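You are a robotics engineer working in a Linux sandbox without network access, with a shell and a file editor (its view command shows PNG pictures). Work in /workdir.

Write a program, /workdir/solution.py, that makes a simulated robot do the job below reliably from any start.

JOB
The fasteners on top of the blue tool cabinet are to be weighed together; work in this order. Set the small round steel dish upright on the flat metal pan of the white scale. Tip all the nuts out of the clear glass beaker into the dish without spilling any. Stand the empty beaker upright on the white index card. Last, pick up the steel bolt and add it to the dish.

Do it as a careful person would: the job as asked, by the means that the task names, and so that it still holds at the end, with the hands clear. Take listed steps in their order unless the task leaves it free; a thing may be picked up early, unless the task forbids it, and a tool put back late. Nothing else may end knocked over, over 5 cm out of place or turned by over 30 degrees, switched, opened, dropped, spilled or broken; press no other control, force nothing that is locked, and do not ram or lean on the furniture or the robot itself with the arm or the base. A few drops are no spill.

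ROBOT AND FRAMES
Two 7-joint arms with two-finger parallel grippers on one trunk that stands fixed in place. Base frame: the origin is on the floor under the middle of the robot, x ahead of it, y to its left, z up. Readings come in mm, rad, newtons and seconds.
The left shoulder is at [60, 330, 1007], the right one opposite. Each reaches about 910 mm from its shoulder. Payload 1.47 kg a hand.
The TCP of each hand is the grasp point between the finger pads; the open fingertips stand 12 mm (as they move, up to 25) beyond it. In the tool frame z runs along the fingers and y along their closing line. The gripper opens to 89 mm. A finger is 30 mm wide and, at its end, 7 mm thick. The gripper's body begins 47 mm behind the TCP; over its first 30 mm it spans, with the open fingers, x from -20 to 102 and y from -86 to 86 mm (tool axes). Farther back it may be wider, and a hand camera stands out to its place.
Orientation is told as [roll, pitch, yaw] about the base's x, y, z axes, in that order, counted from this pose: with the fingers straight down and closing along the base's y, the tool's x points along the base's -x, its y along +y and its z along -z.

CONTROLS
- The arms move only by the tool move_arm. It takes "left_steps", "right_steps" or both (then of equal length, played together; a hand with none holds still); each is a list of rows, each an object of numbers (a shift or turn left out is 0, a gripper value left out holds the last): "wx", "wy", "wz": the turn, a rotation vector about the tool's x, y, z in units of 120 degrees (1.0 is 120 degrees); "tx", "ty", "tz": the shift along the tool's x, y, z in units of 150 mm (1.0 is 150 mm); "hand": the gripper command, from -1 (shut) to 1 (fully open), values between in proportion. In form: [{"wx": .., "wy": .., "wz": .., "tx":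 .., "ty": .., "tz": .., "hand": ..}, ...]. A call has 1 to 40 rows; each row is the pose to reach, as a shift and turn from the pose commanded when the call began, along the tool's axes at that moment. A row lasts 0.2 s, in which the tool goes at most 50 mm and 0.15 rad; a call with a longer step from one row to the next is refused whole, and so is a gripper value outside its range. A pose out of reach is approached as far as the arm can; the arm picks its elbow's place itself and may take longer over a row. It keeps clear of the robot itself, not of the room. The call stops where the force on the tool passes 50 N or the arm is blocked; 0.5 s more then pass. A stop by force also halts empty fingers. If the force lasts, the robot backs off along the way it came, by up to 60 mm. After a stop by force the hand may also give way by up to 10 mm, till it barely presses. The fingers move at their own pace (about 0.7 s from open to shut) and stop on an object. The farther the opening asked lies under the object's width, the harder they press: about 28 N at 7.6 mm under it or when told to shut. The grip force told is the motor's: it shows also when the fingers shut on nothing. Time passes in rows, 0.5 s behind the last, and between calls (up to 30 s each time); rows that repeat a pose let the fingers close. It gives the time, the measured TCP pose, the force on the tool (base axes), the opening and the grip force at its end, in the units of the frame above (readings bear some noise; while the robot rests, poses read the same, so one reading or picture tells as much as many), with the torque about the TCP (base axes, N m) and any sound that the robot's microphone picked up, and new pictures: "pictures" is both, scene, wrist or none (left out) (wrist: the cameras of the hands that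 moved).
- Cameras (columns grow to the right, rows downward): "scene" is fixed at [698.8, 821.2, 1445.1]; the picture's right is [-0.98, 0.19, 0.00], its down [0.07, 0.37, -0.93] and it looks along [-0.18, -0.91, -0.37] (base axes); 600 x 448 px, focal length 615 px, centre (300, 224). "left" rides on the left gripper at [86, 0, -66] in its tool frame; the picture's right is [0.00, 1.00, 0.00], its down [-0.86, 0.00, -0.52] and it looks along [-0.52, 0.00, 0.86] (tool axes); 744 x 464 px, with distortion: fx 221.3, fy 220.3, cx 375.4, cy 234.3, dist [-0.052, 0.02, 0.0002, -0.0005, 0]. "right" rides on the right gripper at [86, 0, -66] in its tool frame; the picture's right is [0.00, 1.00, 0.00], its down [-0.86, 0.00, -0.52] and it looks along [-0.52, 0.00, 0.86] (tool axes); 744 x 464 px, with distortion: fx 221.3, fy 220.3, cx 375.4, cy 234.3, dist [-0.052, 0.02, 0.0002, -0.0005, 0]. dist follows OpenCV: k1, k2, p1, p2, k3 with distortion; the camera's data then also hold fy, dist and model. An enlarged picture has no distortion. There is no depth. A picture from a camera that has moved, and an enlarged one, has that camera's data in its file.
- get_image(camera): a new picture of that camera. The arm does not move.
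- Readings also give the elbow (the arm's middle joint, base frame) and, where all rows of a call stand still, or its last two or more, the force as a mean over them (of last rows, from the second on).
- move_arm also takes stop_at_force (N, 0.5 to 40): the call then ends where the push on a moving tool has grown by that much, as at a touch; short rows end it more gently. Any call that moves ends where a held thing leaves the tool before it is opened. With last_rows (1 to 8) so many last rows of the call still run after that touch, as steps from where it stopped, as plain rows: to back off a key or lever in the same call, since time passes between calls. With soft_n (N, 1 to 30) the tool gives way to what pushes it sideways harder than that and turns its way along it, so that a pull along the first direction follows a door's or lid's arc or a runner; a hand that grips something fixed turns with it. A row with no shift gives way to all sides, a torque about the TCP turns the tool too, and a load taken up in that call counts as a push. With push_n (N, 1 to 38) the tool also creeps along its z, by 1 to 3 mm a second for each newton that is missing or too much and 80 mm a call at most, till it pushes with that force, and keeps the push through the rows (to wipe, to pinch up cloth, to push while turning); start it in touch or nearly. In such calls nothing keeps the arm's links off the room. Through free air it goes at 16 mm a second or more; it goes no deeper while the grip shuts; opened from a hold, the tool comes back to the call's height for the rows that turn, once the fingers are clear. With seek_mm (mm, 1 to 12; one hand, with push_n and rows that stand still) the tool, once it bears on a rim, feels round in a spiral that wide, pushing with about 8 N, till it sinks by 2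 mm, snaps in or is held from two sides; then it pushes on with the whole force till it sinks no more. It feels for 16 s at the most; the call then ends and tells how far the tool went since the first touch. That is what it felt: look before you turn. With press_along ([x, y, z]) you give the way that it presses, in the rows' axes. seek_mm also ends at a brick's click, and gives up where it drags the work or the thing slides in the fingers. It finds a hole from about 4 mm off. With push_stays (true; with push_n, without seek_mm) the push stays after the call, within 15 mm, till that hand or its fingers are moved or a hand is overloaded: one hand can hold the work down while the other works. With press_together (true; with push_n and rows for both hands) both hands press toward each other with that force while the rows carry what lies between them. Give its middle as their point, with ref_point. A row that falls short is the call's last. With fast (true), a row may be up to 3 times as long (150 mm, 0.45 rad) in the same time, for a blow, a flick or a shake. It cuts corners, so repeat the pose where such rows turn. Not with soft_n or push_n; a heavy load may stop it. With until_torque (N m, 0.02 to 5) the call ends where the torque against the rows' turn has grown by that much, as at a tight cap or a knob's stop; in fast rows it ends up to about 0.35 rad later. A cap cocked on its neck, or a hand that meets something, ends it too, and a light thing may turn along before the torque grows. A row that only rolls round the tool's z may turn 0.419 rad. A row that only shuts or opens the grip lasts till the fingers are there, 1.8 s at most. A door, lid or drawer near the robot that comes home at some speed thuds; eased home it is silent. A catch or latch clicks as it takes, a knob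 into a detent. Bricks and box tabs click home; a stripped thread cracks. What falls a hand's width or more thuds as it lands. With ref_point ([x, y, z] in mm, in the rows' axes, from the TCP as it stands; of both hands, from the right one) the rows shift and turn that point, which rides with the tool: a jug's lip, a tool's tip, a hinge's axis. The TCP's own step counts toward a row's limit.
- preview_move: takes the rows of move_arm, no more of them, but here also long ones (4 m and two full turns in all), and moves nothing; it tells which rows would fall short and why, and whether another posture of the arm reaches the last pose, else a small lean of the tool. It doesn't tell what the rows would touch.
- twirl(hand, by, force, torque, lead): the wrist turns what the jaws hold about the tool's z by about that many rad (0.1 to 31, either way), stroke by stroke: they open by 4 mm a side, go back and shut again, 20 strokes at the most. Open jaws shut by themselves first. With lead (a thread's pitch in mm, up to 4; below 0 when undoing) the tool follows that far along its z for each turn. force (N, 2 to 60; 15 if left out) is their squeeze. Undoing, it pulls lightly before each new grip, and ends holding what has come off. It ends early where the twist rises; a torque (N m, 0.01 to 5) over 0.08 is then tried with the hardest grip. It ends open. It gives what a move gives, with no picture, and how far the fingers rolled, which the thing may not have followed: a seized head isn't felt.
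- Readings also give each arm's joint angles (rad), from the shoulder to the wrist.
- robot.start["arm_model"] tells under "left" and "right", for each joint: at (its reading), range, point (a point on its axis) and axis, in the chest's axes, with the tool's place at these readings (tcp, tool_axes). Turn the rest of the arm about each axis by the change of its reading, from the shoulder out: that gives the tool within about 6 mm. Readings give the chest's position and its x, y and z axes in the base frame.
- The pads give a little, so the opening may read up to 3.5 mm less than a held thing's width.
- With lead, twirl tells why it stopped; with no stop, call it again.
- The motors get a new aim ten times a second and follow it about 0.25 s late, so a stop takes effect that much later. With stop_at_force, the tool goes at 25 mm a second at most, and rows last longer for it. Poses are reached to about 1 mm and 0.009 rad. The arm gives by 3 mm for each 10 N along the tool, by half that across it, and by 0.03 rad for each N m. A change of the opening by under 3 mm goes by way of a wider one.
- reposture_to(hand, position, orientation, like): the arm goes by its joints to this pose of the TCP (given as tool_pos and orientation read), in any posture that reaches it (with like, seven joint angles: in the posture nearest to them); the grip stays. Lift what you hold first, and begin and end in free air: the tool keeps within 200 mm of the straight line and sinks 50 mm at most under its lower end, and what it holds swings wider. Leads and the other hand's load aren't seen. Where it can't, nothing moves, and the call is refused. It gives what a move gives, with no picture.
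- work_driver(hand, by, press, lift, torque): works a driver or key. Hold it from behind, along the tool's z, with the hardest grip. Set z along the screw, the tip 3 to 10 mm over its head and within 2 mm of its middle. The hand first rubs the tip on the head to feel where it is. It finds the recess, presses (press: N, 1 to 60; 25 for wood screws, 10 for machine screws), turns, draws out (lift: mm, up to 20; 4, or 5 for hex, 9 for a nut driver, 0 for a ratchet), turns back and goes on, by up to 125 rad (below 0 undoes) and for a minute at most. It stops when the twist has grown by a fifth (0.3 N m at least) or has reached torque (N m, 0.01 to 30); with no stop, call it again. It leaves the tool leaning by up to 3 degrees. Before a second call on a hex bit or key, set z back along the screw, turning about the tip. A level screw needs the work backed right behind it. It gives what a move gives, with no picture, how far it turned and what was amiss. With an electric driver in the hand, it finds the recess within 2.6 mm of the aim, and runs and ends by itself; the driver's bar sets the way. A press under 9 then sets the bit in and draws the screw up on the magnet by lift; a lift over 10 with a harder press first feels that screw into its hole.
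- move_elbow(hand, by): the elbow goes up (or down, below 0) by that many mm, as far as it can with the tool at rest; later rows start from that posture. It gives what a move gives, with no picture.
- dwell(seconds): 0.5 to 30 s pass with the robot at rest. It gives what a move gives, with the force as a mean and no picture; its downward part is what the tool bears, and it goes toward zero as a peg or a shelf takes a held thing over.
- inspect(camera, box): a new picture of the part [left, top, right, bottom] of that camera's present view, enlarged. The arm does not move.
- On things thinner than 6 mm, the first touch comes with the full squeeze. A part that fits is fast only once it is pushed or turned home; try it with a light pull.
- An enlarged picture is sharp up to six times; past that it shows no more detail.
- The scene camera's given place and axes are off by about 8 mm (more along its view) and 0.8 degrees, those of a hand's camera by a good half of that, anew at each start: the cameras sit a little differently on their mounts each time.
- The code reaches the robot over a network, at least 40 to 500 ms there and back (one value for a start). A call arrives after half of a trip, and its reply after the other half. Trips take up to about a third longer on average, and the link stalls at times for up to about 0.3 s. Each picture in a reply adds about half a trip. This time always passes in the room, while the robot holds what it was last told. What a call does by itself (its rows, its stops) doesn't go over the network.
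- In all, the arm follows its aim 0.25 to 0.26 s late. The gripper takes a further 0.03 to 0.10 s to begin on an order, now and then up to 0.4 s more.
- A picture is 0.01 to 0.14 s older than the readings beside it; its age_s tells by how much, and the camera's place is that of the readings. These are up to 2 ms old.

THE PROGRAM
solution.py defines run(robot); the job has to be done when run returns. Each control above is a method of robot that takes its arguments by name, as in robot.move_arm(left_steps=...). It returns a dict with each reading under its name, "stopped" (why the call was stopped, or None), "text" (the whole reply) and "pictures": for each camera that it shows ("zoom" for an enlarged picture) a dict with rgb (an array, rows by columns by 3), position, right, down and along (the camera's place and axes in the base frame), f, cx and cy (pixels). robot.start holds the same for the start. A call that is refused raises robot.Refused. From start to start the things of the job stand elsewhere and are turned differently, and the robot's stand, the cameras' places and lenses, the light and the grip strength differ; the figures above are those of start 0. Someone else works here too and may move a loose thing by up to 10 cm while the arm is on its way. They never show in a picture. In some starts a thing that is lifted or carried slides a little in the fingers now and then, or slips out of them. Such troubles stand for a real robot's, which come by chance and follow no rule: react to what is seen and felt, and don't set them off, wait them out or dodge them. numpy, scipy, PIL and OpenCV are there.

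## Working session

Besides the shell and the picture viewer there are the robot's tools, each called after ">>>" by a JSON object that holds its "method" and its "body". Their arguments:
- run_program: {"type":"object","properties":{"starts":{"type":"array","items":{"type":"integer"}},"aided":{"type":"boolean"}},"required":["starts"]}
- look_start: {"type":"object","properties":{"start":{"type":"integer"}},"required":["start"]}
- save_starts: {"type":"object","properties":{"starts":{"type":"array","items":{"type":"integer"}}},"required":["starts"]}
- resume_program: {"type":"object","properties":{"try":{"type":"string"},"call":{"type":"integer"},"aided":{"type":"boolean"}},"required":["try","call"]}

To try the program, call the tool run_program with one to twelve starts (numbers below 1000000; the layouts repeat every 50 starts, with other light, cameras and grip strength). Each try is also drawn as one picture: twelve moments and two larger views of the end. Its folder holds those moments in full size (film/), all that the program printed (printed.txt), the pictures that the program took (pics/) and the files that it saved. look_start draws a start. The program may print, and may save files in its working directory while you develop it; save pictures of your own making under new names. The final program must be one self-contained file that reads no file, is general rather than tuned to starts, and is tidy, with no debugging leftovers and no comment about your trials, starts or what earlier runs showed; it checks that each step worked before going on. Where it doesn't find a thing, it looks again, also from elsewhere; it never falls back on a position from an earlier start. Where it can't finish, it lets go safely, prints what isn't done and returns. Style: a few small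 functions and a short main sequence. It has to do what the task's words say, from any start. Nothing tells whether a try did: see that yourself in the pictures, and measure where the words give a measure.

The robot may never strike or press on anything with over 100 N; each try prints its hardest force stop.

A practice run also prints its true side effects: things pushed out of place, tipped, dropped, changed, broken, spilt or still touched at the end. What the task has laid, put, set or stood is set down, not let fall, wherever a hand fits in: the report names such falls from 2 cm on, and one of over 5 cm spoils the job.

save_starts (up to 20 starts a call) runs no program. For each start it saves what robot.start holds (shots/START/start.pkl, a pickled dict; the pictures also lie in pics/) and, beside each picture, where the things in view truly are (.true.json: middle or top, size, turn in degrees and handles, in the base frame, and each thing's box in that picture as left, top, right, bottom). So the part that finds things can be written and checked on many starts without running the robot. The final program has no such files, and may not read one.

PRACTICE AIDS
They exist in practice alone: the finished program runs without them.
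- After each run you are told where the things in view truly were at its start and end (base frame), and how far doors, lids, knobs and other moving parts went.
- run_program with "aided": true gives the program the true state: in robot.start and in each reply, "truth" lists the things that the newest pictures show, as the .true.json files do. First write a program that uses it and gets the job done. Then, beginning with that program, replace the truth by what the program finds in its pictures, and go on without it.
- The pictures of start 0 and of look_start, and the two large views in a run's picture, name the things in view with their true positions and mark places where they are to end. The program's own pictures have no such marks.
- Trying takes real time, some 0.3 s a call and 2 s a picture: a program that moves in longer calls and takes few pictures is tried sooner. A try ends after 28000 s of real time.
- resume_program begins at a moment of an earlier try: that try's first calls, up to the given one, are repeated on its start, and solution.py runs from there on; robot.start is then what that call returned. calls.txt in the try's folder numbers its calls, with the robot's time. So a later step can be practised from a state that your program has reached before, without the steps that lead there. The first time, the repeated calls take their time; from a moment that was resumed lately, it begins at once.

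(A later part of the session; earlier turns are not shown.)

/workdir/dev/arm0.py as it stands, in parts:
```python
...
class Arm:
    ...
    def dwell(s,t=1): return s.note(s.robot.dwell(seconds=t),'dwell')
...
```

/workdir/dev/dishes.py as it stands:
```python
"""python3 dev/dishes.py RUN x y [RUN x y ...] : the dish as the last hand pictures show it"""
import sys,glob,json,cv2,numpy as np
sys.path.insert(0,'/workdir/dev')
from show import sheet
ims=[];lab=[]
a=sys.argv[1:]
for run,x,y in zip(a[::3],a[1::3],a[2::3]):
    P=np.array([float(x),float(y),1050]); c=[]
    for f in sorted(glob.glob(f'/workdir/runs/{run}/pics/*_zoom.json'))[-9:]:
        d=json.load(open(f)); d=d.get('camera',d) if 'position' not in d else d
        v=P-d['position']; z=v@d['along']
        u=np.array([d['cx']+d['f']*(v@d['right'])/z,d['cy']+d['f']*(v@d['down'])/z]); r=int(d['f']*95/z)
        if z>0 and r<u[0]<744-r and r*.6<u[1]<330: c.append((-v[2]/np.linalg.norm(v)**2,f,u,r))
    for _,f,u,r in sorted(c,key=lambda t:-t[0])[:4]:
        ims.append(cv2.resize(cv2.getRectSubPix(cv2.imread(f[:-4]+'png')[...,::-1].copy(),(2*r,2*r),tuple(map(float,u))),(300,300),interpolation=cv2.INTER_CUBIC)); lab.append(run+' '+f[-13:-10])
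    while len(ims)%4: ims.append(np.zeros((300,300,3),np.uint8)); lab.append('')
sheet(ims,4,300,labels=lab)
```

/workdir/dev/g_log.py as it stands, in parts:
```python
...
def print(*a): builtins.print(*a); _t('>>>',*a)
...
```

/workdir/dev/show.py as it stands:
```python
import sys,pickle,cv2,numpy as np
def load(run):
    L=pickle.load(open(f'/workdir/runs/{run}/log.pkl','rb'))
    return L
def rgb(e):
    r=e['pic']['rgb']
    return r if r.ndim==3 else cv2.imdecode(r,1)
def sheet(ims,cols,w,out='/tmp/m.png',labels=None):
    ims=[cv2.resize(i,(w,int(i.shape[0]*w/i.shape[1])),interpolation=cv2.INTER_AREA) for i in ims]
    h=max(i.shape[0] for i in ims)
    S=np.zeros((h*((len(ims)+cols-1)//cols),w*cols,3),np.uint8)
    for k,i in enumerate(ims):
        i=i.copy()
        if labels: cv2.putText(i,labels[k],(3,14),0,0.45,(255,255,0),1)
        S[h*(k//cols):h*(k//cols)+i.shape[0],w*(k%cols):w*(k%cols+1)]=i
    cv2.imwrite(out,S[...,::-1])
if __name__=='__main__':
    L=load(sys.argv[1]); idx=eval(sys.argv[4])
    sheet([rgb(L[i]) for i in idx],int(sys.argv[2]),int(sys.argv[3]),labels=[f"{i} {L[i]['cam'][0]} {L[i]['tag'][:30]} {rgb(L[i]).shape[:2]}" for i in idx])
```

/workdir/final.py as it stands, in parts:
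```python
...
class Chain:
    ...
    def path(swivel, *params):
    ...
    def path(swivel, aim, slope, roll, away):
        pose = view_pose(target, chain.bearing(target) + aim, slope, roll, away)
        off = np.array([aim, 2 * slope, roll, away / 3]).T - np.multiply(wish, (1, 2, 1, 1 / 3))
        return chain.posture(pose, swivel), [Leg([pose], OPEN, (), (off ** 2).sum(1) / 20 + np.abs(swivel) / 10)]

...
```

View /workdir/runs/017_start36/film.png

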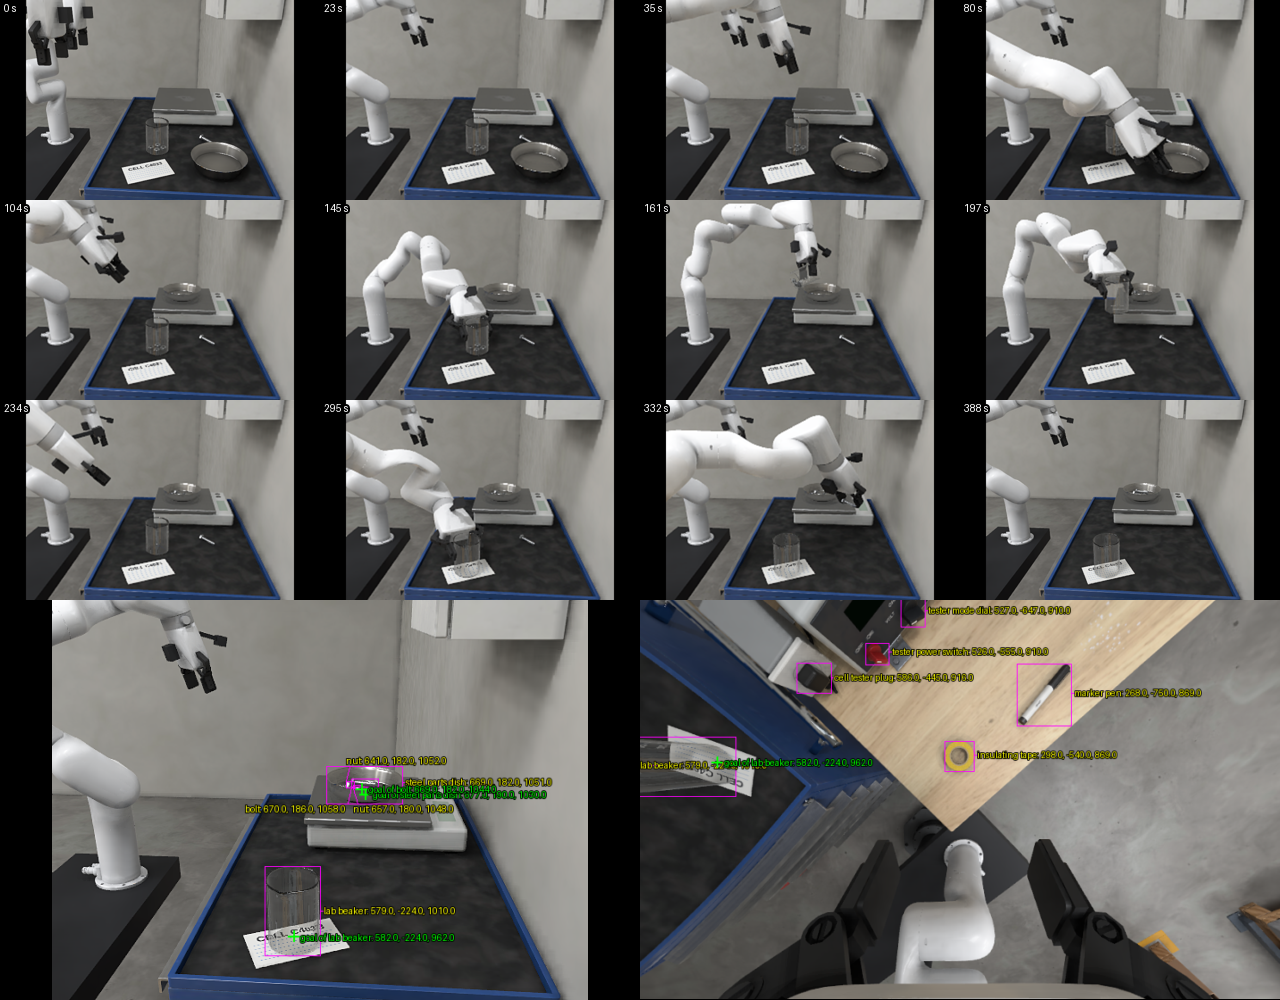

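View /workdir/runs/017_start35/film.png

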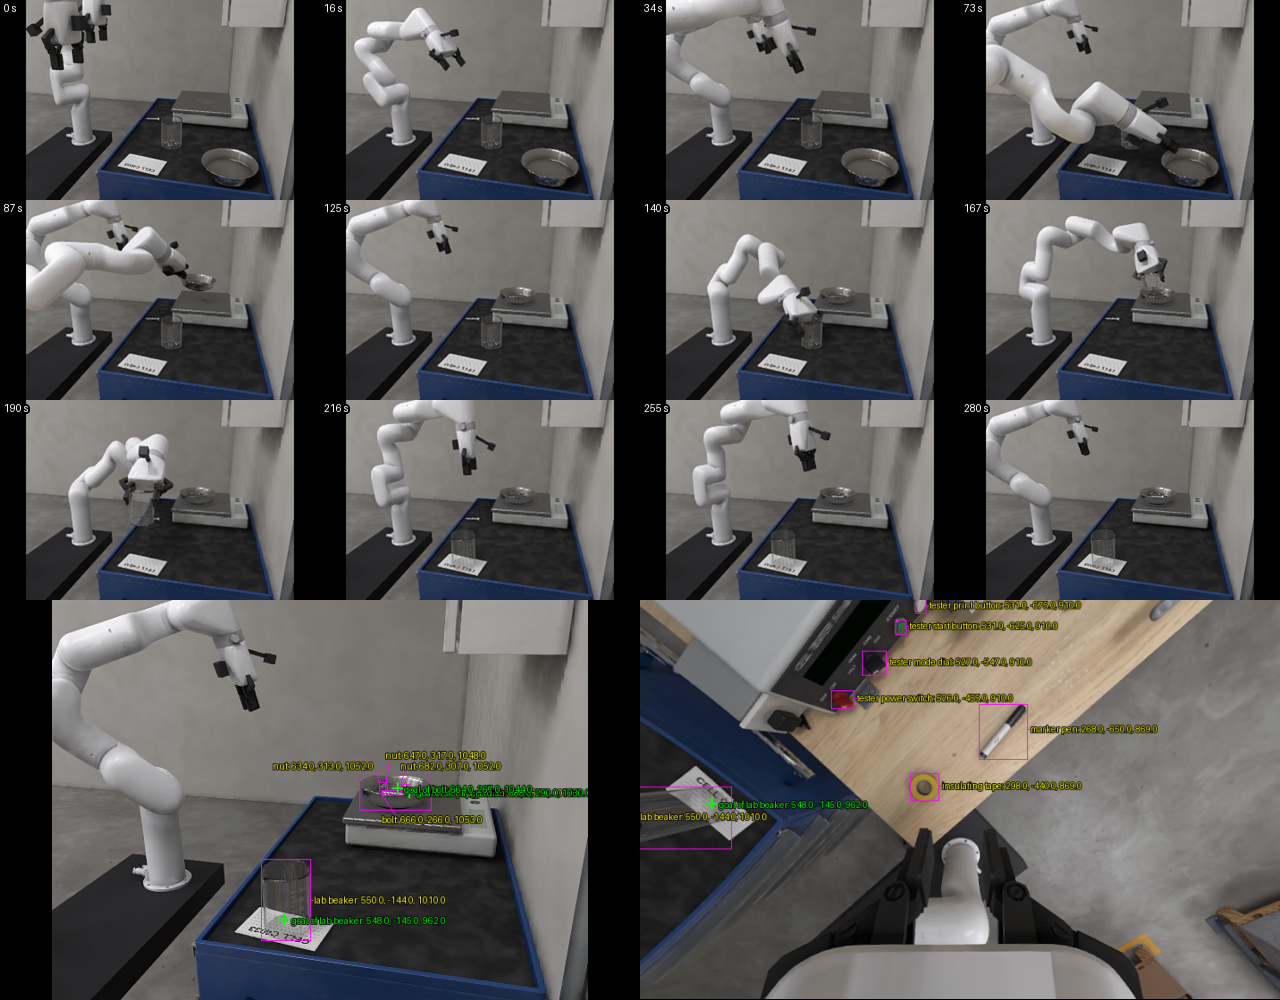

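>>> {"method": "run_program", "body": {"starts": [40,41,42,43,44,45,46,47,48,49], "aided": false}}

```text
start 40: the program ran to its end; ended at 259 s after 120 calls; force stops 0; side effects: none; picture: runs/018_start40/film.png
truly, at the start (base frame, mm): steel parts dish middle [758.0, -63.0, 981.0], turned 66.0 degrees; bench scale pan top [631.0, 190.0, 1030.0], turned -90.0 degrees; lab beaker middle [551.0, -112.0, 1007.0], turned 90.0 degrees; card top [452.0, -156.0, 962.0], turned -85.0 degrees; bolt middle [434.0, 3.0, 969.0], turned -79.0 degrees; nut dish top [758.0, -63.0, 974.0], turned 66.0 degrees; index card middle [452.0, -156.0, 961.0], turned 99.0 degrees
truly, at the end (base frame, mm): steel parts dish middle [618.0, 181.0, 1051.0], turned 99.0 degrees; bench scale pan top [631.0, 190.0, 1030.0], turned -90.0 degrees; lab beaker middle [452.0, -156.0, 1010.0], turned 58.0 degrees; nut middle [641.0, 209.0, 1048.0], turned 145.0 degrees; nut middle [660.0, 211.0, 1048.0], turned 149.0 degrees; nut middle [629.0, 157.0, 1048.0], turned -128.0 degrees; nut middle [641.0, 174.0, 1052.0], turned 130.0 degrees; card top [452.0, -156.0, 962.0], turned -85.0 degrees; bolt middle [623.0, 181.0, 1056.0], turned -64.0 degrees; nut dish top [618.0, 181.0, 1044.0], turned 99.0 degrees; insulating tape middle [248.0, -540.0, 869.0], turned -90.0 degrees; tester power switch middle [476.0, -555.0, 910.0], turned to -30.0 degrees (shut -30.0, open 30.0); tester mode dial middle [476.0, -647.0, 910.0], turned to -66.0 degrees (shut -66.0, open 66.0); cell tester plug middle [536.0, -445.0, 916.0], turned -90.0 degrees; marker pen middle [218.0, -750.0, 869.0], turned -82.0 degrees; tester start button middle [481.0, -725.0, 910.0], slid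 to -0.0 (shut 0.0, open 4.0)
truly, parts that move: tester power switch turns from -30 (shut) to 30 (open) degrees: -30 at the start, -30 to -30 on the way, -30 at the end; tester mode dial turns from -66 (shut) to 66 (open) degrees: -66 at the start, -66 to -66 on the way, -66 at the end; tester start button slides from 0 (shut) to 4 (open) mm: -0 at the start, -0 to -0 on the way, -0 at the end; scale power key slides from 0 (shut) to 2 (open) mm: -0 at the start, -0 to -0 on the way, -0 at the end; scale tare key slides from 0 (shut) to 2 (open) mm: -0 at the start, -0 to -0 on the way, -0 at the end; top tool cabinet drawer slides from 0 (shut) to 375 (open) mm: 0 at the start, 0 to 0 on the way, 0 at the end; first aid cabinet door turns from 0 (shut) to 105 (open) degrees: 0 at the start, 0 to 0 on the way, 0 at the end; second tool cabinet drawer slides from 0 (shut) to 375 (open) mm: 0 at the start, 0 to 0 on the way, 0 at the end

start 41: the program ran to its end; ended at 268 s after 120 calls; force stops 0; side effects: none; picture: runs/018_start41/film.png
truly, at the start (base frame, mm): steel parts dish middle [820.0, -175.0, 981.0], turned -103.0 degrees; bench scale pan top [687.0, 190.0, 1030.0], turned -90.0 degrees; lab beaker middle [607.0, -112.0, 1007.0], turned 90.0 degrees; card top [586.0, -221.0, 962.0], turned 164.0 degrees; bolt middle [520.0, -134.0, 969.0], turned 121.0 degrees; nut dish top [820.0, -175.0, 974.0], turned -103.0 degrees; index card middle [586.0, -221.0, 961.0], turned -12.0 degrees
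truly, at the end (base frame, mm): steel parts dish middle [683.0, 183.0, 1051.0], turned -73.0 degrees; bench scale pan top [687.0, 190.0, 1030.0], turned -90.0 degrees; lab beaker middle [585.0, -221.0, 1010.0], turned 51.0 degrees; nut middle [690.0, 146.0, 1048.0], turned -10.0 degrees; nut middle [660.0, 136.0, 1048.0], turned -15.0 degrees; nut middle [683.0, 131.0, 1048.0], turned -14.0 degrees; nut middle [673.0, 148.0, 1048.0], turned 18.0 degrees; card top [585.0, -221.0, 962.0], turned 164.0 degrees; bolt middle [683.0, 183.0, 1053.0], turned 123.0 degrees; nut dish top [683.0, 183.0, 1044.0], turned -73.0 degrees; insulating tape middle [298.0, -540.0, 869.0], turned -90.0 degrees; tester power switch middle [526.0, -555.0, 910.0], turned to -30.0 degrees (shut -30.0, open 30.0); marker pen middle [268.0, -750.0, 869.0], turned -82.0 degrees; tester mode dial middle [527.0, -647.0, 910.0], turned to -66.0 degrees (shut -66.0, open 66.0); cell tester plug middle [586.0, -445.0, 916.0], turned -90.0 degrees
truly, parts that move: tester power switch turns from -30 (shut) to 30 (open) degrees: -30 at the start, -30 to -30 on the way, -30 at the end; tester mode dial turns from -66 (shut) to 66 (open) degrees: -66 at the start, -66 to -66 on the way, -66 at the end; scale power key slides from 0 (shut) to 2 (open) mm: -0 at the start, -0 to -0 on the way, -0 at the end; scale tare key slides from 0 (shut) to 2 (open) mm: -0 at the start, -0 to -0 on the way, -0 at the end; top tool cabinet drawer slides from 0 (shut) to 375 (open) mm: 0 at the start, 0 to 0 on the way, 0 at the end; first aid cabinet door turns from 0 (shut) to 105 (open) degrees: 0 at the start, 0 to 0 on the way, 0 at the end; second tool cabinet drawer slides from 0 (shut) to 375 (open) mm: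 0 at the start, 0 to 0 on the way, 0 at the end; third tool cabinet drawer slides from 0 (shut) to 375 (open) mm: 0 at the start, 0 to 0 on the way, 0 at the end

start 42: the program ran to its end; ended at 307 s after 150 calls; force stops 0; side effects: none; picture: runs/018_start42/film.png
truly, at the start (base frame, mm): steel parts dish middle [707.0, -154.0, 981.0], turned -77.0 degrees; bench scale pan top [595.0, 140.0, 1030.0], turned -90.0 degrees; lab beaker middle [515.0, -162.0, 1007.0], turned 90.0 degrees; card top [532.0, -277.0, 962.0], turned 7.0 degrees; bolt middle [439.0, -139.0, 969.0], turned -141.0 degrees; nut dish top [707.0, -154.0, 974.0], turned -77.0 degrees; index card middle [532.0, -277.0, 961.0], turned -169.0 degrees; bench scale middle [627.0, 140.0, 995.0], turned 90.0 degrees
truly, at the end (base frame, mm): steel parts dish middle [583.0, 145.0, 1051.0], turned -38.0 degrees; bench scale pan top [595.0, 140.0, 1030.0], turned -90.0 degrees; lab beaker middle [531.0, -278.0, 1010.0], turned 113.0 degrees; nut middle [575.0, 167.0, 1048.0], turned -122.0 degrees; nut middle [559.0, 150.0, 1048.0], turned -155.0 degrees; nut middle [559.0, 176.0, 1048.0], turned -128.0 degrees; nut middle [617.0, 149.0, 1052.0], turned -170.0 degrees; card top [532.0, -277.0, 962.0], turned 7.0 degrees; bolt middle [599.0, 146.0, 1050.0], turned -105.0 degrees; nut dish top [583.0, 145.0, 1044.0], turned -38.0 degrees; insulating tape middle [248.0, -590.0, 869.0], turned -90.0 degrees; tester power switch middle [476.0, -605.0, 910.0], turned to -30.0 degrees (shut -30.0, open 30.0); cell tester plug middle [536.0, -495.0, 916.0], turned -90.0 degrees; tester mode dial middle [477.0, -697.0, 910.0], turned to -66.0 degrees (shut -66.0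, open 66.0); index card middle [532.0, -277.0, 961.0], turned -169.0 degrees
truly, parts that move: tester power switch turns from -30 (shut) to 30 (open) degrees: -30 at the start, -30 to -30 on the way, -30 at the end; tester mode dial turns from -66 (shut) to 66 (open) degrees: -66 at the start, -66 to -66 on the way, -66 at the end; scale power key slides from 0 (shut) to 2 (open) mm: -0 at the start, -0 to -0 on the way, -0 at the end; scale tare key slides from 0 (shut) to 2 (open) mm: -0 at the start, -0 to -0 on the way, -0 at the end; top tool cabinet drawer slides from 0 (shut) to 375 (open) mm: 0 at the start, 0 to 0 on the way, 0 at the end; first aid cabinet door turns from 0 (shut) to 105 (open) degrees: 0 at the start, 0 to 0 on the way, 0 at the end; second tool cabinet drawer slides from 0 (shut) to 375 (open) mm: 0 at the start, 0 to 0 on the way, 0 at the end; third tool cabinet drawer slides from 0 (shut) to 375 (open) mm: 0 at the start, 0 to 0 on the way, 0 at the end
Looking again: the bolt is not between the fingers

start 43: the program ran to its end; ended at 246 s after 120 calls; force stops 0; side effects: none; picture: runs/018_start43/film.png
truly, at the start (base frame, mm): steel parts dish middle [770.0, -89.0, 981.0], turned -88.0 degrees; bench scale pan top [576.0, 190.0, 1030.0], turned -90.0 degrees; lab beaker middle [496.0, -112.0, 1007.0], turned 90.0 degrees; card top [614.0, -221.0, 962.0], turned 162.0 degrees; bolt middle [504.0, -199.0, 969.0], turned -90.0 degrees; nut dish top [770.0, -89.0, 974.0], turned -88.0 degrees; index card middle [614.0, -221.0, 961.0], turned -14.0 degrees; bench scale middle [608.0, 190.0, 995.0], turned 90.0 degrees
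truly, at the end (base frame, mm): steel parts dish middle [568.0, 185.0, 1051.0], turned -53.0 degrees; bench scale pan top [576.0, 190.0, 1030.0], turned -90.0 degrees; lab beaker middle [611.0, -222.0, 1010.0], turned 77.0 degrees; nut middle [583.0, 174.0, 1048.0], turned -16.0 degrees; nut middle [539.0, 217.0, 1052.0], turned 144.0 degrees; nut middle [544.0, 230.0, 1052.0], turned -179.0 degrees; nut middle [567.0, 202.0, 1048.0], turned -119.0 degrees; card top [614.0, -221.0, 962.0], turned 162.0 degrees; bolt middle [561.0, 180.0, 1051.0], turned -63.0 degrees; nut dish top [568.0, 185.0, 1044.0], turned -53.0 degrees; insulating tape middle [298.0, -540.0, 869.0], turned -90.0 degrees; tester power switch middle [526.0, -555.0, 910.0], turned to -30.0 degrees (shut -30.0, open 30.0); marker pen middle [268.0, -750.0, 869.0], turned -82.0 degrees; tester mode dial middle [526.0, -647.0, 910.0], turned to -66.0 degrees (shut -66.0, open 66.0); cell tester plug middle [586.0, -445.0, 916.0], turned -90.0 degrees
truly, parts that move: tester power switch turns from -30 (shut) to 30 (open) degrees: -30 at the start, -30 to -30 on the way, -30 at the end; tester mode dial turns from -66 (shut) to 66 (open) degrees: -66 at the start, -66 to -66 on the way, -66 at the end; scale power key slides from 0 (shut) to 2 (open) mm: -0 at the start, -0 to -0 on the way, -0 at the end; scale tare key slides from 0 (shut) to 2 (open) mm: -0 at the start, -0 to -0 on the way, -0 at the end; top tool cabinet drawer slides from 0 (shut) to 375 (open) mm: 0 at the start, 0 to 0 on the way, 0 at the end; first aid cabinet door turns from 0 (shut) to 105 (open) degrees: 0 at the start, 0 to 0 on the way, 0 at the end; second tool cabinet drawer slides from 0 (shut) to 375 (open) mm: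 0 at the start, 0 to 0 on the way, 0 at the end; third tool cabinet drawer slides from 0 (shut) to 375 (open) mm: 0 at the start, 0 to 0 on the way, 0 at the end

start 44: the program ran to its end; ended at 277 s after 120 calls; force stops 0; side effects: none; picture: runs/018_start44/film.png
truly, at the start (base frame, mm): steel parts dish middle [795.0, -77.0, 981.0], turned -93.0 degrees; bench scale pan top [636.0, 190.0, 1030.0], turned -90.0 degrees; lab beaker middle [556.0, -112.0, 1007.0], turned 90.0 degrees; card top [643.0, -236.0, 962.0], turned -150.0 degrees; bolt middle [595.0, -14.0, 969.0], turned -179.0 degrees; nut dish top [795.0, -77.0, 974.0], turned -93.0 degrees; index card middle [643.0, -236.0, 961.0], turned 34.0 degrees
truly, at the end (base frame, mm): steel parts dish middle [632.0, 187.0, 1051.0], turned -57.0 degrees; bench scale pan top [636.0, 190.0, 1030.0], turned -90.0 degrees; lab beaker middle [642.0, -236.0, 1010.0], turned 79.0 degrees; nut middle [654.0, 162.0, 1048.0], turned 66.0 degrees; nut middle [643.0, 222.0, 1048.0], turned -33.0 degrees; nut middle [583.0, 200.0, 1048.0], turned 87.0 degrees; nut middle [623.0, 220.0, 1048.0], turned -167.0 degrees; card top [643.0, -236.0, 962.0], turned -150.0 degrees; bolt middle [636.0, 186.0, 1053.0], turned 165.0 degrees; nut dish top [632.0, 187.0, 1044.0], turned -57.0 degrees; insulating tape middle [298.0, -540.0, 869.0], turned -90.0 degrees; tester power switch middle [526.0, -555.0, 910.0], turned to -30.0 degrees (shut -30.0, open 30.0); marker pen middle [268.0, -750.0, 869.0], turned -82.0 degrees; tester mode dial middle [527.0, -647.0, 910.0], turned to -66.0 degrees (shut -66.0, open 66.0); cell tester plug middle [586.0, -445.0, 916.0], turned -90.0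 degrees
truly, parts that move: tester power switch turns from -30 (shut) to 30 (open) degrees: -30 at the start, -30 to -30 on the way, -30 at the end; tester mode dial turns from -66 (shut) to 66 (open) degrees: -66 at the start, -66 to -66 on the way, -66 at the end; scale power key slides from 0 (shut) to 2 (open) mm: -0 at the start, -0 to -0 on the way, -0 at the end; scale tare key slides from 0 (shut) to 2 (open) mm: -0 at the start, -0 to -0 on the way, -0 at the end; top tool cabinet drawer slides from 0 (shut) to 375 (open) mm: 0 at the start, 0 to 0 on the way, 0 at the end; first aid cabinet door turns from 0 (shut) to 105 (open) degrees: 0 at the start, 0 to 0 on the way, 0 at the end; second tool cabinet drawer slides from 0 (shut) to 375 (open) mm: 0 at the start, 0 to 0 on the way, 0 at the end; third tool cabinet drawer slides from 0 (shut) to 375 (open) mm: 0 at the start, 0 to 0 on the way, 0 at the end

start 45: the program ran to its end; ended at 299 s after 144 calls; force stops 0; side effects: none; picture: runs/018_start45/film.png
truly, at the start (base frame, mm): steel parts dish middle [745.0, -94.0, 981.0], turned -100.0 degrees; bench scale pan top [571.0, 290.0, 1030.0], turned -90.0 degrees; lab beaker middle [491.0, -12.0, 1007.0], turned 90.0 degrees; card top [537.0, -131.0, 962.0], turned -172.0 degrees; bolt middle [614.0, 87.0, 969.0], turned 123.0 degrees; nut dish top [745.0, -94.0, 974.0], turned -100.0 degrees; insulating tape middle [298.0, -440.0, 869.0], turned -90.0 degrees; marker pen middle [268.0, -650.0, 869.0], turned -82.0 degrees; tester mode dial middle [527.0, -547.0, 910.0], turned to -66.0 degrees (shut -66.0, open 66.0); bench scale middle [603.0, 290.0, 995.0], turned 90.0 degrees; tester power switch middle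 [526.0, -455.0, 910.0], turned to -30.0 degrees (shut -30.0, open 30.0); tester start button middle [531.0, -625.0, 910.0], slid to -0.0 (shut 0.0, open 4.0)
truly, at the end (base frame, mm): steel parts dish middle [567.0, 287.0, 1051.0], turned -50.0 degrees; bench scale pan top [571.0, 290.0, 1030.0], turned -90.0 degrees; lab beaker middle [536.0, -130.0, 1010.0], turned 60.0 degrees; nut middle [569.0, 306.0, 1048.0], turned -37.0 degrees; nut middle [605.0, 303.0, 1048.0], turned -166.0 degrees; nut middle [582.0, 275.0, 1048.0], turned -42.0 degrees; nut middle [565.0, 282.0, 1048.0], turned -130.0 degrees; card top [537.0, -131.0, 962.0], turned -172.0 degrees; bolt middle [565.0, 288.0, 1059.0], turned 161.0 degrees; nut dish top [567.0, 287.0, 1044.0], turned -50.0 degrees; insulating tape middle [298.0, -440.0, 869.0], turned -90.0 degrees; marker pen middle [268.0, -650.0, 869.0], turned -82.0 degrees; tester mode dial middle [527.0, -547.0, 910.0], turned to -66.0 degrees (shut -66.0, open 66.0); tester power switch middle [526.0, -455.0, 910.0], turned to -30.0 degrees (shut -30.0, open 30.0); tester start button middle [531.0, -625.0, 910.0], slid to -0.0 (shut 0.0, open 4.0); tester print button middle [531.0, -675.0, 910.0], slid to -0.0 (shut 0.0, open 4.0)
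truly, parts that move: tester mode dial turns from -66 (shut) to 66 (open) degrees: -66 at the start, -66 to -66 on the way, -66 at the end; tester power switch turns from -30 (shut) to 30 (open) degrees: -30 at the start, -30 to -30 on the way, -30 at the end; tester start button slides from 0 (shut) to 4 (open) mm: -0 at the start, -0 to -0 on the way, -0 at the end; tester print button slides from 0 (shut) to 4 (open) mm: -0 at the start, -0 to -0 on the way, -0 at the end; scale power key slides from 0 (shut) to 2 (open) mm: -0 at the start, -0 to -0 on the way, -0 at the end; scale tare key slides from 0 (shut) to 2 (open) mm: -0 at the start, -0 to -0 on the way, -0 at the end; top tool cabinet drawer slides from 0 (shut) to 375 (open) mm: 0 at the start, 0 to 0 on the way, 0 at the end; first aid cabinet door turns from 0 (shut) to 105 (open) degrees: 0 at the start, 0 to 0 on the way, 0 at the end
Looking again: the bolt is no longer where it was

start 46: the program ran to its end; ended at 366 s after 183 calls; force stops 0; side effects: none; picture: runs/018_start46/film.png
truly, at the start (base frame, mm): steel parts dish middle [744.0, -246.0, 981.0], turned -115.0 degrees; bench scale pan top [612.0, 140.0, 1030.0], turned -90.0 degrees; lab beaker middle [532.0, -162.0, 1007.0], turned 90.0 degrees; card top [483.0, -290.0, 962.0], turned -141.0 degrees; bolt middle [432.0, -22.0, 969.0], turned -46.0 degrees; nut dish top [744.0, -246.0, 974.0], turned -115.0 degrees; bench scale middle [644.0, 140.0, 995.0], turned 90.0 degrees; index card middle [483.0, -290.0, 961.0], turned 43.0 degrees; top tool cabinet drawer middle [519.0, -30.0, 872.0], slid to 0.0 (shut 0.0, open 375.0)
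truly, at the end (base frame, mm): steel parts dish middle [610.0, 137.0, 1051.0], turned -85.0 degrees; bench scale pan top [612.0, 140.0, 1030.0], turned -90.0 degrees; lab beaker middle [481.0, -289.0, 1010.0], turned 38.0 degrees; nut middle [601.0, 151.0, 1048.0], turned -78.0 degrees; nut middle [635.0, 146.0, 1048.0], turned 37.0 degrees; nut middle [624.0, 115.0, 1048.0], turned -111.0 degrees; nut middle [609.0, 133.0, 1048.0], turned 97.0 degrees; card top [483.0, -290.0, 962.0], turned -141.0 degrees; bolt middle [622.0, 133.0, 1055.0], turned -88.0 degrees; nut dish top [610.0, 137.0, 1044.0], turned -85.0 degrees; insulating tape middle [248.0, -590.0, 869.0], turned -90.0 degrees; tester power switch middle [476.0, -605.0, 910.0], turned to -30.0 degrees (shut -30.0, open 30.0); index card middle [483.0, -290.0, 961.0], turned 43.0 degrees; cell tester plug middle [536.0, -495.0, 916.0], turned -90.0 degrees; tester mode dial middle [477.0, -697.0, 910.0], turned to -66.0 degrees (shut -66.0, open 66.0)
truly, parts that move: top tool cabinet drawer slides from 0 (shut) to 375 (open) mm: 0 at the start, 0 to 0 on the way, 0 at the end; tester power switch turns from -30 (shut) to 30 (open) degrees: -30 at the start, -30 to -30 on the way, -30 at the end; tester mode dial turns from -66 (shut) to 66 (open) degrees: -66 at the start, -66 to -66 on the way, -66 at the end; scale power key slides from 0 (shut) to 2 (open) mm: -0 at the start, -0 to -0 on the way, -0 at the end; scale tare key slides from 0 (shut) to 2 (open) mm: -0 at the start, -0 to -0 on the way, -0 at the end; first aid cabinet door turns from 0 (shut) to 105 (open) degrees: 0 at the start, 0 to 0 on the way, 0 at the end; second tool cabinet drawer slides from 0 (shut) to 375 (open) mm: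 0 at the start, 0 to 0 on the way, 0 at the end; third tool cabinet drawer slides from 0 (shut) to 375 (open) mm: 0 at the start, 0 to 0 on the way, 0 at the end
Looking again: the dish is no longer where it was
Looking again: the beaker has slid too far down in the fingers

start 47: the program ran to its end; ended at 248 s after 120 calls; force stops 0; side effects: none; picture: runs/018_start47/film.png
truly, at the start (base frame, mm): steel parts dish middle [759.0, -120.0, 981.0], turned 90.0 degrees; bench scale pan top [659.0, 140.0, 1030.0], turned -90.0 degrees; lab beaker middle [579.0, -162.0, 1007.0], turned 90.0 degrees; card top [653.0, -296.0, 962.0], turned 145.0 degrees; bolt middle [637.0, -59.0, 969.0], turned 52.0 degrees; nut dish top [759.0, -120.0, 974.0], turned 90.0 degrees; top tool cabinet drawer middle [519.0, -30.0, 872.0], slid to 0.0 (shut 0.0, open 375.0)
truly, at the end (base frame, mm): steel parts dish middle [644.0, 133.0, 1051.0], turned 142.0 degrees; bench scale pan top [659.0, 140.0, 1030.0], turned -90.0 degrees; lab beaker middle [650.0, -296.0, 1010.0], turned 109.0 degrees; nut middle [637.0, 182.0, 1048.0], turned -64.0 degrees; nut middle [647.0, 110.0, 1048.0], turned -73.0 degrees; nut middle [650.0, 138.0, 1048.0], turned -119.0 degrees; card top [653.0, -296.0, 962.0], turned 145.0 degrees; bolt middle [644.0, 135.0, 1061.0], turned 54.0 degrees; nut dish top [644.0, 133.0, 1044.0], turned 142.0 degrees; insulating tape middle [248.0, -590.0, 869.0], turned -90.0 degrees; tester power switch middle [476.0, -605.0, 910.0], turned to -30.0 degrees (shut -30.0, open 30.0); cell tester plug middle [536.0, -495.0, 916.0], turned -90.0 degrees; tester mode dial middle [477.0, -697.0, 910.0], turned to -66.0 degrees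 (shut -66.0, open 66.0); marker pen middle [218.0, -800.0, 869.0], turned -82.0 degrees
truly, parts that move: top tool cabinet drawer slides from 0 (shut) to 375 (open) mm: 0 at the start, 0 to 0 on the way, 0 at the end; tester power switch turns from -30 (shut) to 30 (open) degrees: -30 at the start, -30 to -30 on the way, -30 at the end; tester mode dial turns from -66 (shut) to 66 (open) degrees: -66 at the start, -66 to -66 on the way, -66 at the end; scale power key slides from 0 (shut) to 2 (open) mm: -0 at the start, -0 to -0 on the way, -0 at the end; scale tare key slides from 0 (shut) to 2 (open) mm: -0 at the start, -0 to -0 on the way, -0 at the end; first aid cabinet door turns from 0 (shut) to 105 (open) degrees: 0 at the start, 0 to 0 on the way, 0 at the end; second tool cabinet drawer slides from 0 (shut) to 375 (open) mm: 0 at the start, 0 to 0 on the way, 0 at the end; third tool cabinet drawer slides from 0 (shut) to 375 (open) mm: 0 at the start, 0 to 0 on the way, 0 at the end

start 48: the program ran to its end; ended at 351 s after 147 calls; force stops 0; side effects: nut dish bolt8 is still touched; picture: runs/018_start48/film.png
truly, at the start (base frame, mm): steel parts dish middle [779.0, -241.0, 981.0], turned 104.0 degrees; bench scale pan top [710.0, 140.0, 1030.0], turned -90.0 degrees; lab beaker middle [630.0, -162.0, 1007.0], turned 90.0 degrees; card top [499.0, -218.0, 962.0], turned 100.0 degrees; bolt middle [455.0, 71.0, 969.0], turned 94.0 degrees; nut dish top [779.0, -241.0, 974.0], turned 104.0 degrees; index card middle [499.0, -218.0, 961.0], turned -76.0 degrees
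truly, at the end (base frame, mm): steel parts dish middle [705.0, 133.0, 1051.0], turned 139.0 degrees; bench scale pan top [710.0, 140.0, 1030.0], turned -90.0 degrees; lab beaker middle [497.0, -218.0, 1010.0], turned 78.0 degrees; nut middle [689.0, 119.0, 1048.0], turned 115.0 degrees; nut middle [708.0, 183.0, 1052.0], turned 84.0 degrees; nut middle [701.0, 85.0, 1048.0], turned -4.0 degrees; nut middle [662.0, 121.0, 1052.0], turned -157.0 degrees; card top [499.0, -218.0, 962.0], turned 100.0 degrees; bolt middle [279.0, 500.0, 1182.0], turned -48.0 degrees; nut dish top [705.0, 133.0, 1044.0], turned 139.0 degrees; insulating tape middle [298.0, -590.0, 869.0], turned -90.0 degrees; tester power switch middle [526.0, -605.0, 910.0], turned to -30.0 degrees (shut -30.0, open 30.0); cell tester plug middle [586.0, -495.0, 916.0], turned -90.0 degrees; tester mode dial middle [526.0, -697.0, 910.0], turned to -66.0 degrees (shut -66.0, open 66.0); marker pen middle [268.0, -800.0, 869.0], turned -82.0 degrees
truly, parts that move: tester power switch turns from -30 (shut) to 30 (open) degrees: -30 at the start, -30 to -30 on the way, -30 at the end; tester mode dial turns from -66 (shut) to 66 (open) degrees: -66 at the start, -66 to -66 on the way, -66 at the end; scale power key slides from 0 (shut) to 2 (open) mm: -0 at the start, -0 to -0 on the way, -0 at the end; top tool cabinet drawer slides from 0 (shut) to 375 (open) mm: 0 at the start, 0 to 0 on the way, 0 at the end; scale tare key slides from 0 (shut) to 2 (open) mm: -0 at the start, -0 to -0 on the way, -0 at the end; first aid cabinet door turns from 0 (shut) to 105 (open) degrees: 0 at the start, 0 to 0 on the way, 0 at the end; second tool cabinet drawer slides from 0 (shut) to 375 (open) mm: 0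 at the start, 0 to 0 on the way, 0 at the end; third tool cabinet drawer slides from 0 (shut) to 375 (open) mm: 0 at the start, 0 to 0 on the way, 0 at the end
Looking again: the bolt is not between the fingers
Looking again: the left hand fell short of its goal
Giving up: the bolt was not found
Not done: add bolt

start 49: the program ran to its end; ended at 298 s after 120 calls; force stops 0; side effects: none; picture: runs/018_start49/film.png
truly, at the start (base frame, mm): steel parts dish middle [783.0, -155.0, 981.0], turned -46.0 degrees; bench scale pan top [702.0, 190.0, 1030.0], turned -90.0 degrees; lab beaker middle [622.0, -112.0, 1007.0], turned 90.0 degrees; card top [535.0, -227.0, 962.0], turned -174.0 degrees; bolt middle [548.0, 28.0, 969.0], turned 115.0 degrees; nut dish top [783.0, -155.0, 974.0], turned -46.0 degrees; index card middle [535.0, -227.0, 961.0], turned 10.0 degrees
truly, at the end (base frame, mm): steel parts dish middle [695.0, 182.0, 1051.0], turned -31.0 degrees; bench scale pan top [702.0, 190.0, 1030.0], turned -90.0 degrees; lab beaker middle [533.0, -227.0, 1010.0], turned 66.0 degrees; nut middle [680.0, 191.0, 1048.0], turned -52.0 degrees; nut middle [654.0, 177.0, 1052.0], turned 138.0 degrees; nut middle [693.0, 167.0, 1048.0], turned -11.0 degrees; nut middle [648.0, 157.0, 1052.0], turned 89.0 degrees; card top [535.0, -227.0, 962.0], turned -174.0 degrees; bolt middle [697.0, 183.0, 1057.0], turned 77.0 degrees; nut dish top [695.0, 182.0, 1044.0], turned -31.0 degrees; insulating tape middle [298.0, -540.0, 869.0], turned -90.0 degrees; tester power switch middle [526.0, -555.0, 910.0], turned to -30.0 degrees (shut -30.0, open 30.0); marker pen middle [268.0, -750.0, 869.0], turned -82.0 degrees; tester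 mode dial middle [527.0, -647.0, 910.0], turned to -66.0 degrees (shut -66.0, open 66.0); cell tester plug middle [586.0, -445.0, 916.0], turned -90.0 degrees
truly, parts that move: tester power switch turns from -30 (shut) to 30 (open) degrees: -30 at the start, -30 to -30 on the way, -30 at the end; tester mode dial turns from -66 (shut) to 66 (open) degrees: -66 at the start, -66 to -66 on the way, -66 at the end; scale power key slides from 0 (shut) to 2 (open) mm: -0 at the start, -0 to -0 on the way, -0 at the end; top tool cabinet drawer slides from 0 (shut) to 375 (open) mm: 0 at the start, 0 to 0 on the way, 0 at the end; scale tare key slides from 0 (shut) to 2 (open) mm: -0 at the start, -0 to -0 on the way, -0 at the end; first aid cabinet door turns from 0 (shut) to 105 (open) degrees: 0 at the start, 0 to 0 on the way, 0 at the end; second tool cabinet drawer slides from 0 (shut) to 375 (open) mm: 0 at the start, 0 to 0 on the way, 0 at the end; third tool cabinet drawer slides from 0 (shut) to 375 (open) mm: 0 at the start, 0 to 0 on the way, 0 at the end
```

```bash
cd /workdir; python3 dev/dishes.py 018_start47 644 133; sed -n 78,112p runs/018_start48/calls.txt | tr '\n' ';'; ls runs/018_start48/pics/*.png | tail -34 | xargs -n1 basename | tr '\n' ' '
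```

```text
78 171.8 s move_arm;79 173.6 s move_arm;80 173.7 s inspect;81 176.6 s move_arm;82 190.0 s reposture_to;83 191.6 s move_arm;84 191.7 s inspect;85 194.5 s move_arm;86 194.6 s inspect;87 197.3 s move_arm;88 197.5 s inspect;89 199.9 s move_arm;90 201.9 s move_arm;91 202.7 s move_arm;92 204.3 s move_arm;93 206.4 s move_arm;94 210.3 s reposture_to;95 210.4 s inspect;96 212.6 s reposture_to;97 212.7 s inspect;98 215.1 s reposture_to;99 215.4 s inspect;100 217.2 s reposture_to;101 217.3 s inspect;102 220.7 s reposture_to;103 223.8 s reposture_to;104 224.0 s inspect;105 227.1 s reposture_to;106 227.2 s inspect;107 229.9 s reposture_to;108 230.0 s inspect;109 232.3 s reposture_to;110 232.4 s inspect;111 249.2 s reposture_to;112 251.0 s reposture_to;075_zoom.png 077_zoom.png 085_zoom.png 087_zoom.png 090_zoom.png 092_zoom.png 100_zoom.png 105_zoom.png 107_zoom.png 109_zoom.png 117_zoom.png 120_zoom.png 122_zoom.png 124_zoom.png 127_zoom.png 130_zoom.png 132_zoom.png 134_zoom.png 138_zoom.png 140_zoom.png 142_zoom.png 144_zoom.png 148_zoom.png 150_zoom.png 152_zoom.png 154_zoom.png 158_zoom.png 160_zoom.png 162_zoom.png 164_zoom.png 168_zoom.png 170_zoom.png 172_zoom.png 174_zoom.png 
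```

View /tmp/m.png

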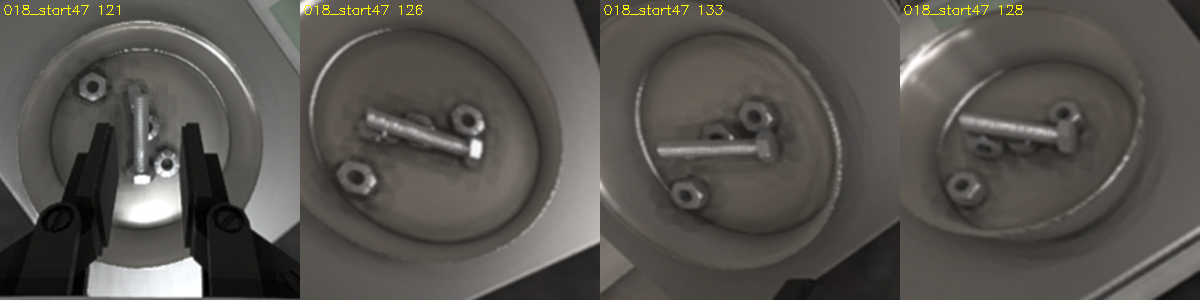

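View /workdir/runs/018_start48/film.png

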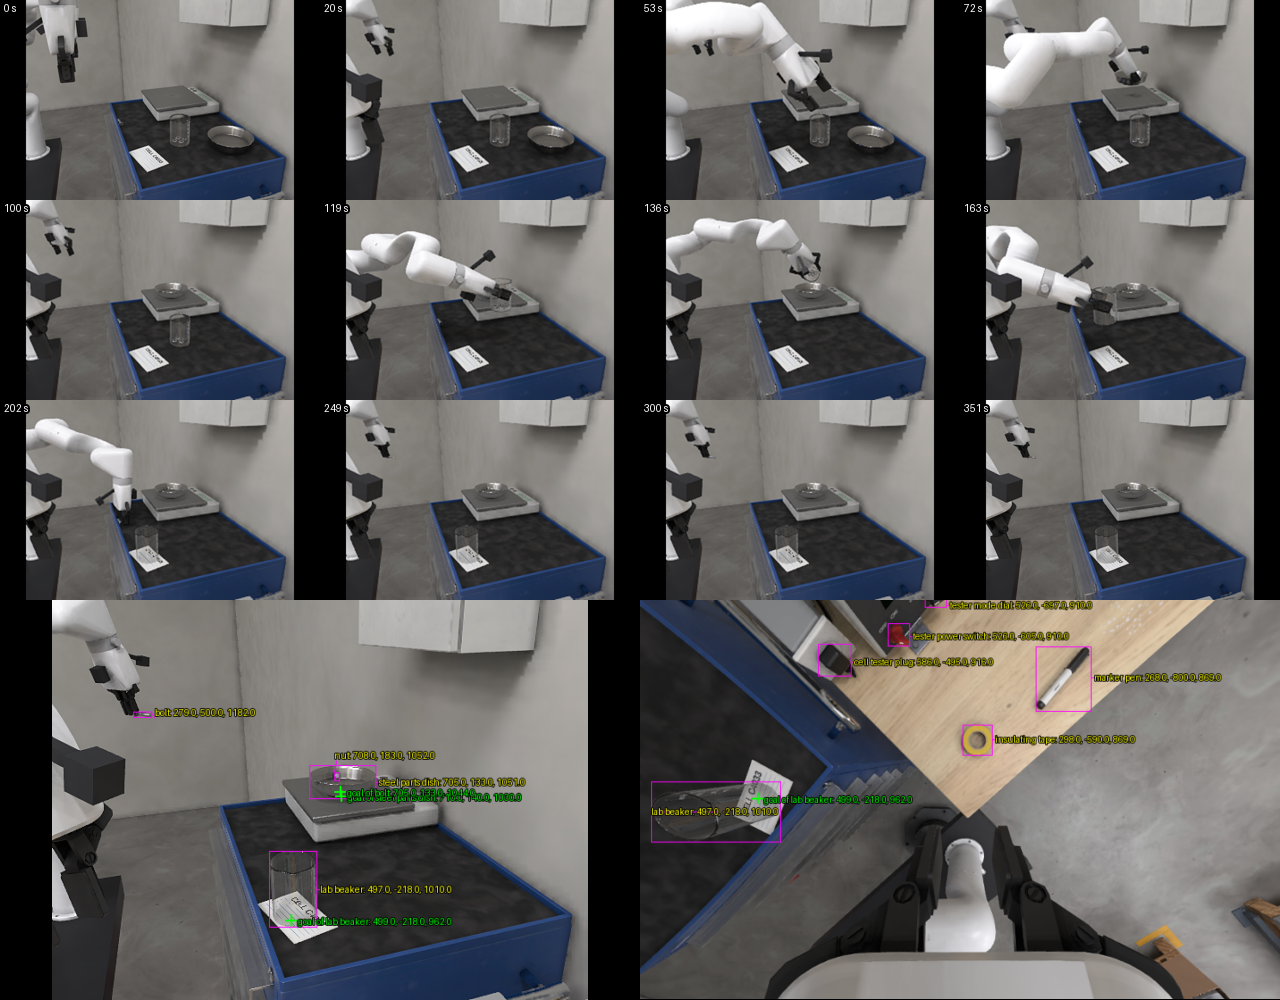

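```bash
cd /workdir && python3 - <<'E'
import sys; sys.path.insert(0,'dev')
from show import *
ims=[cv2.imread(f'runs/018_start48/pics/{k}_zoom.png')[...,::-1] for k in ('105','107','109','117','120','122')]
sheet([i[60:400,172:572] for i in ims],3,420,labels=['105','107','109','117','120','122'])
E
cat > solution.py <<'E'
def run(robot):
    s=robot.start
    print({k:s[k] for k in s if k.startswith('left') or k in('stopped',)}); print([ (t['name'],t.get('centre'),t['yaw'],t.get('tilt')) for t in s.get('truth',[]) if t['name']=='bolt'])
    r=robot.inspect(camera='left',box=[222,100,522,330])
    print([ (t['name'],t.get('centre'),t['yaw'],t.get('tilt')) for t in r.get('truth',[]) if t['name']=='bolt'])
    for _ in range(3):
        r=robot.dwell(seconds=0.5); print(r['left_gripper_width'],r['left_grip_force'],r['left_contact_force'],r['left_tool_pos'])
E
```

```text
(no output)
```

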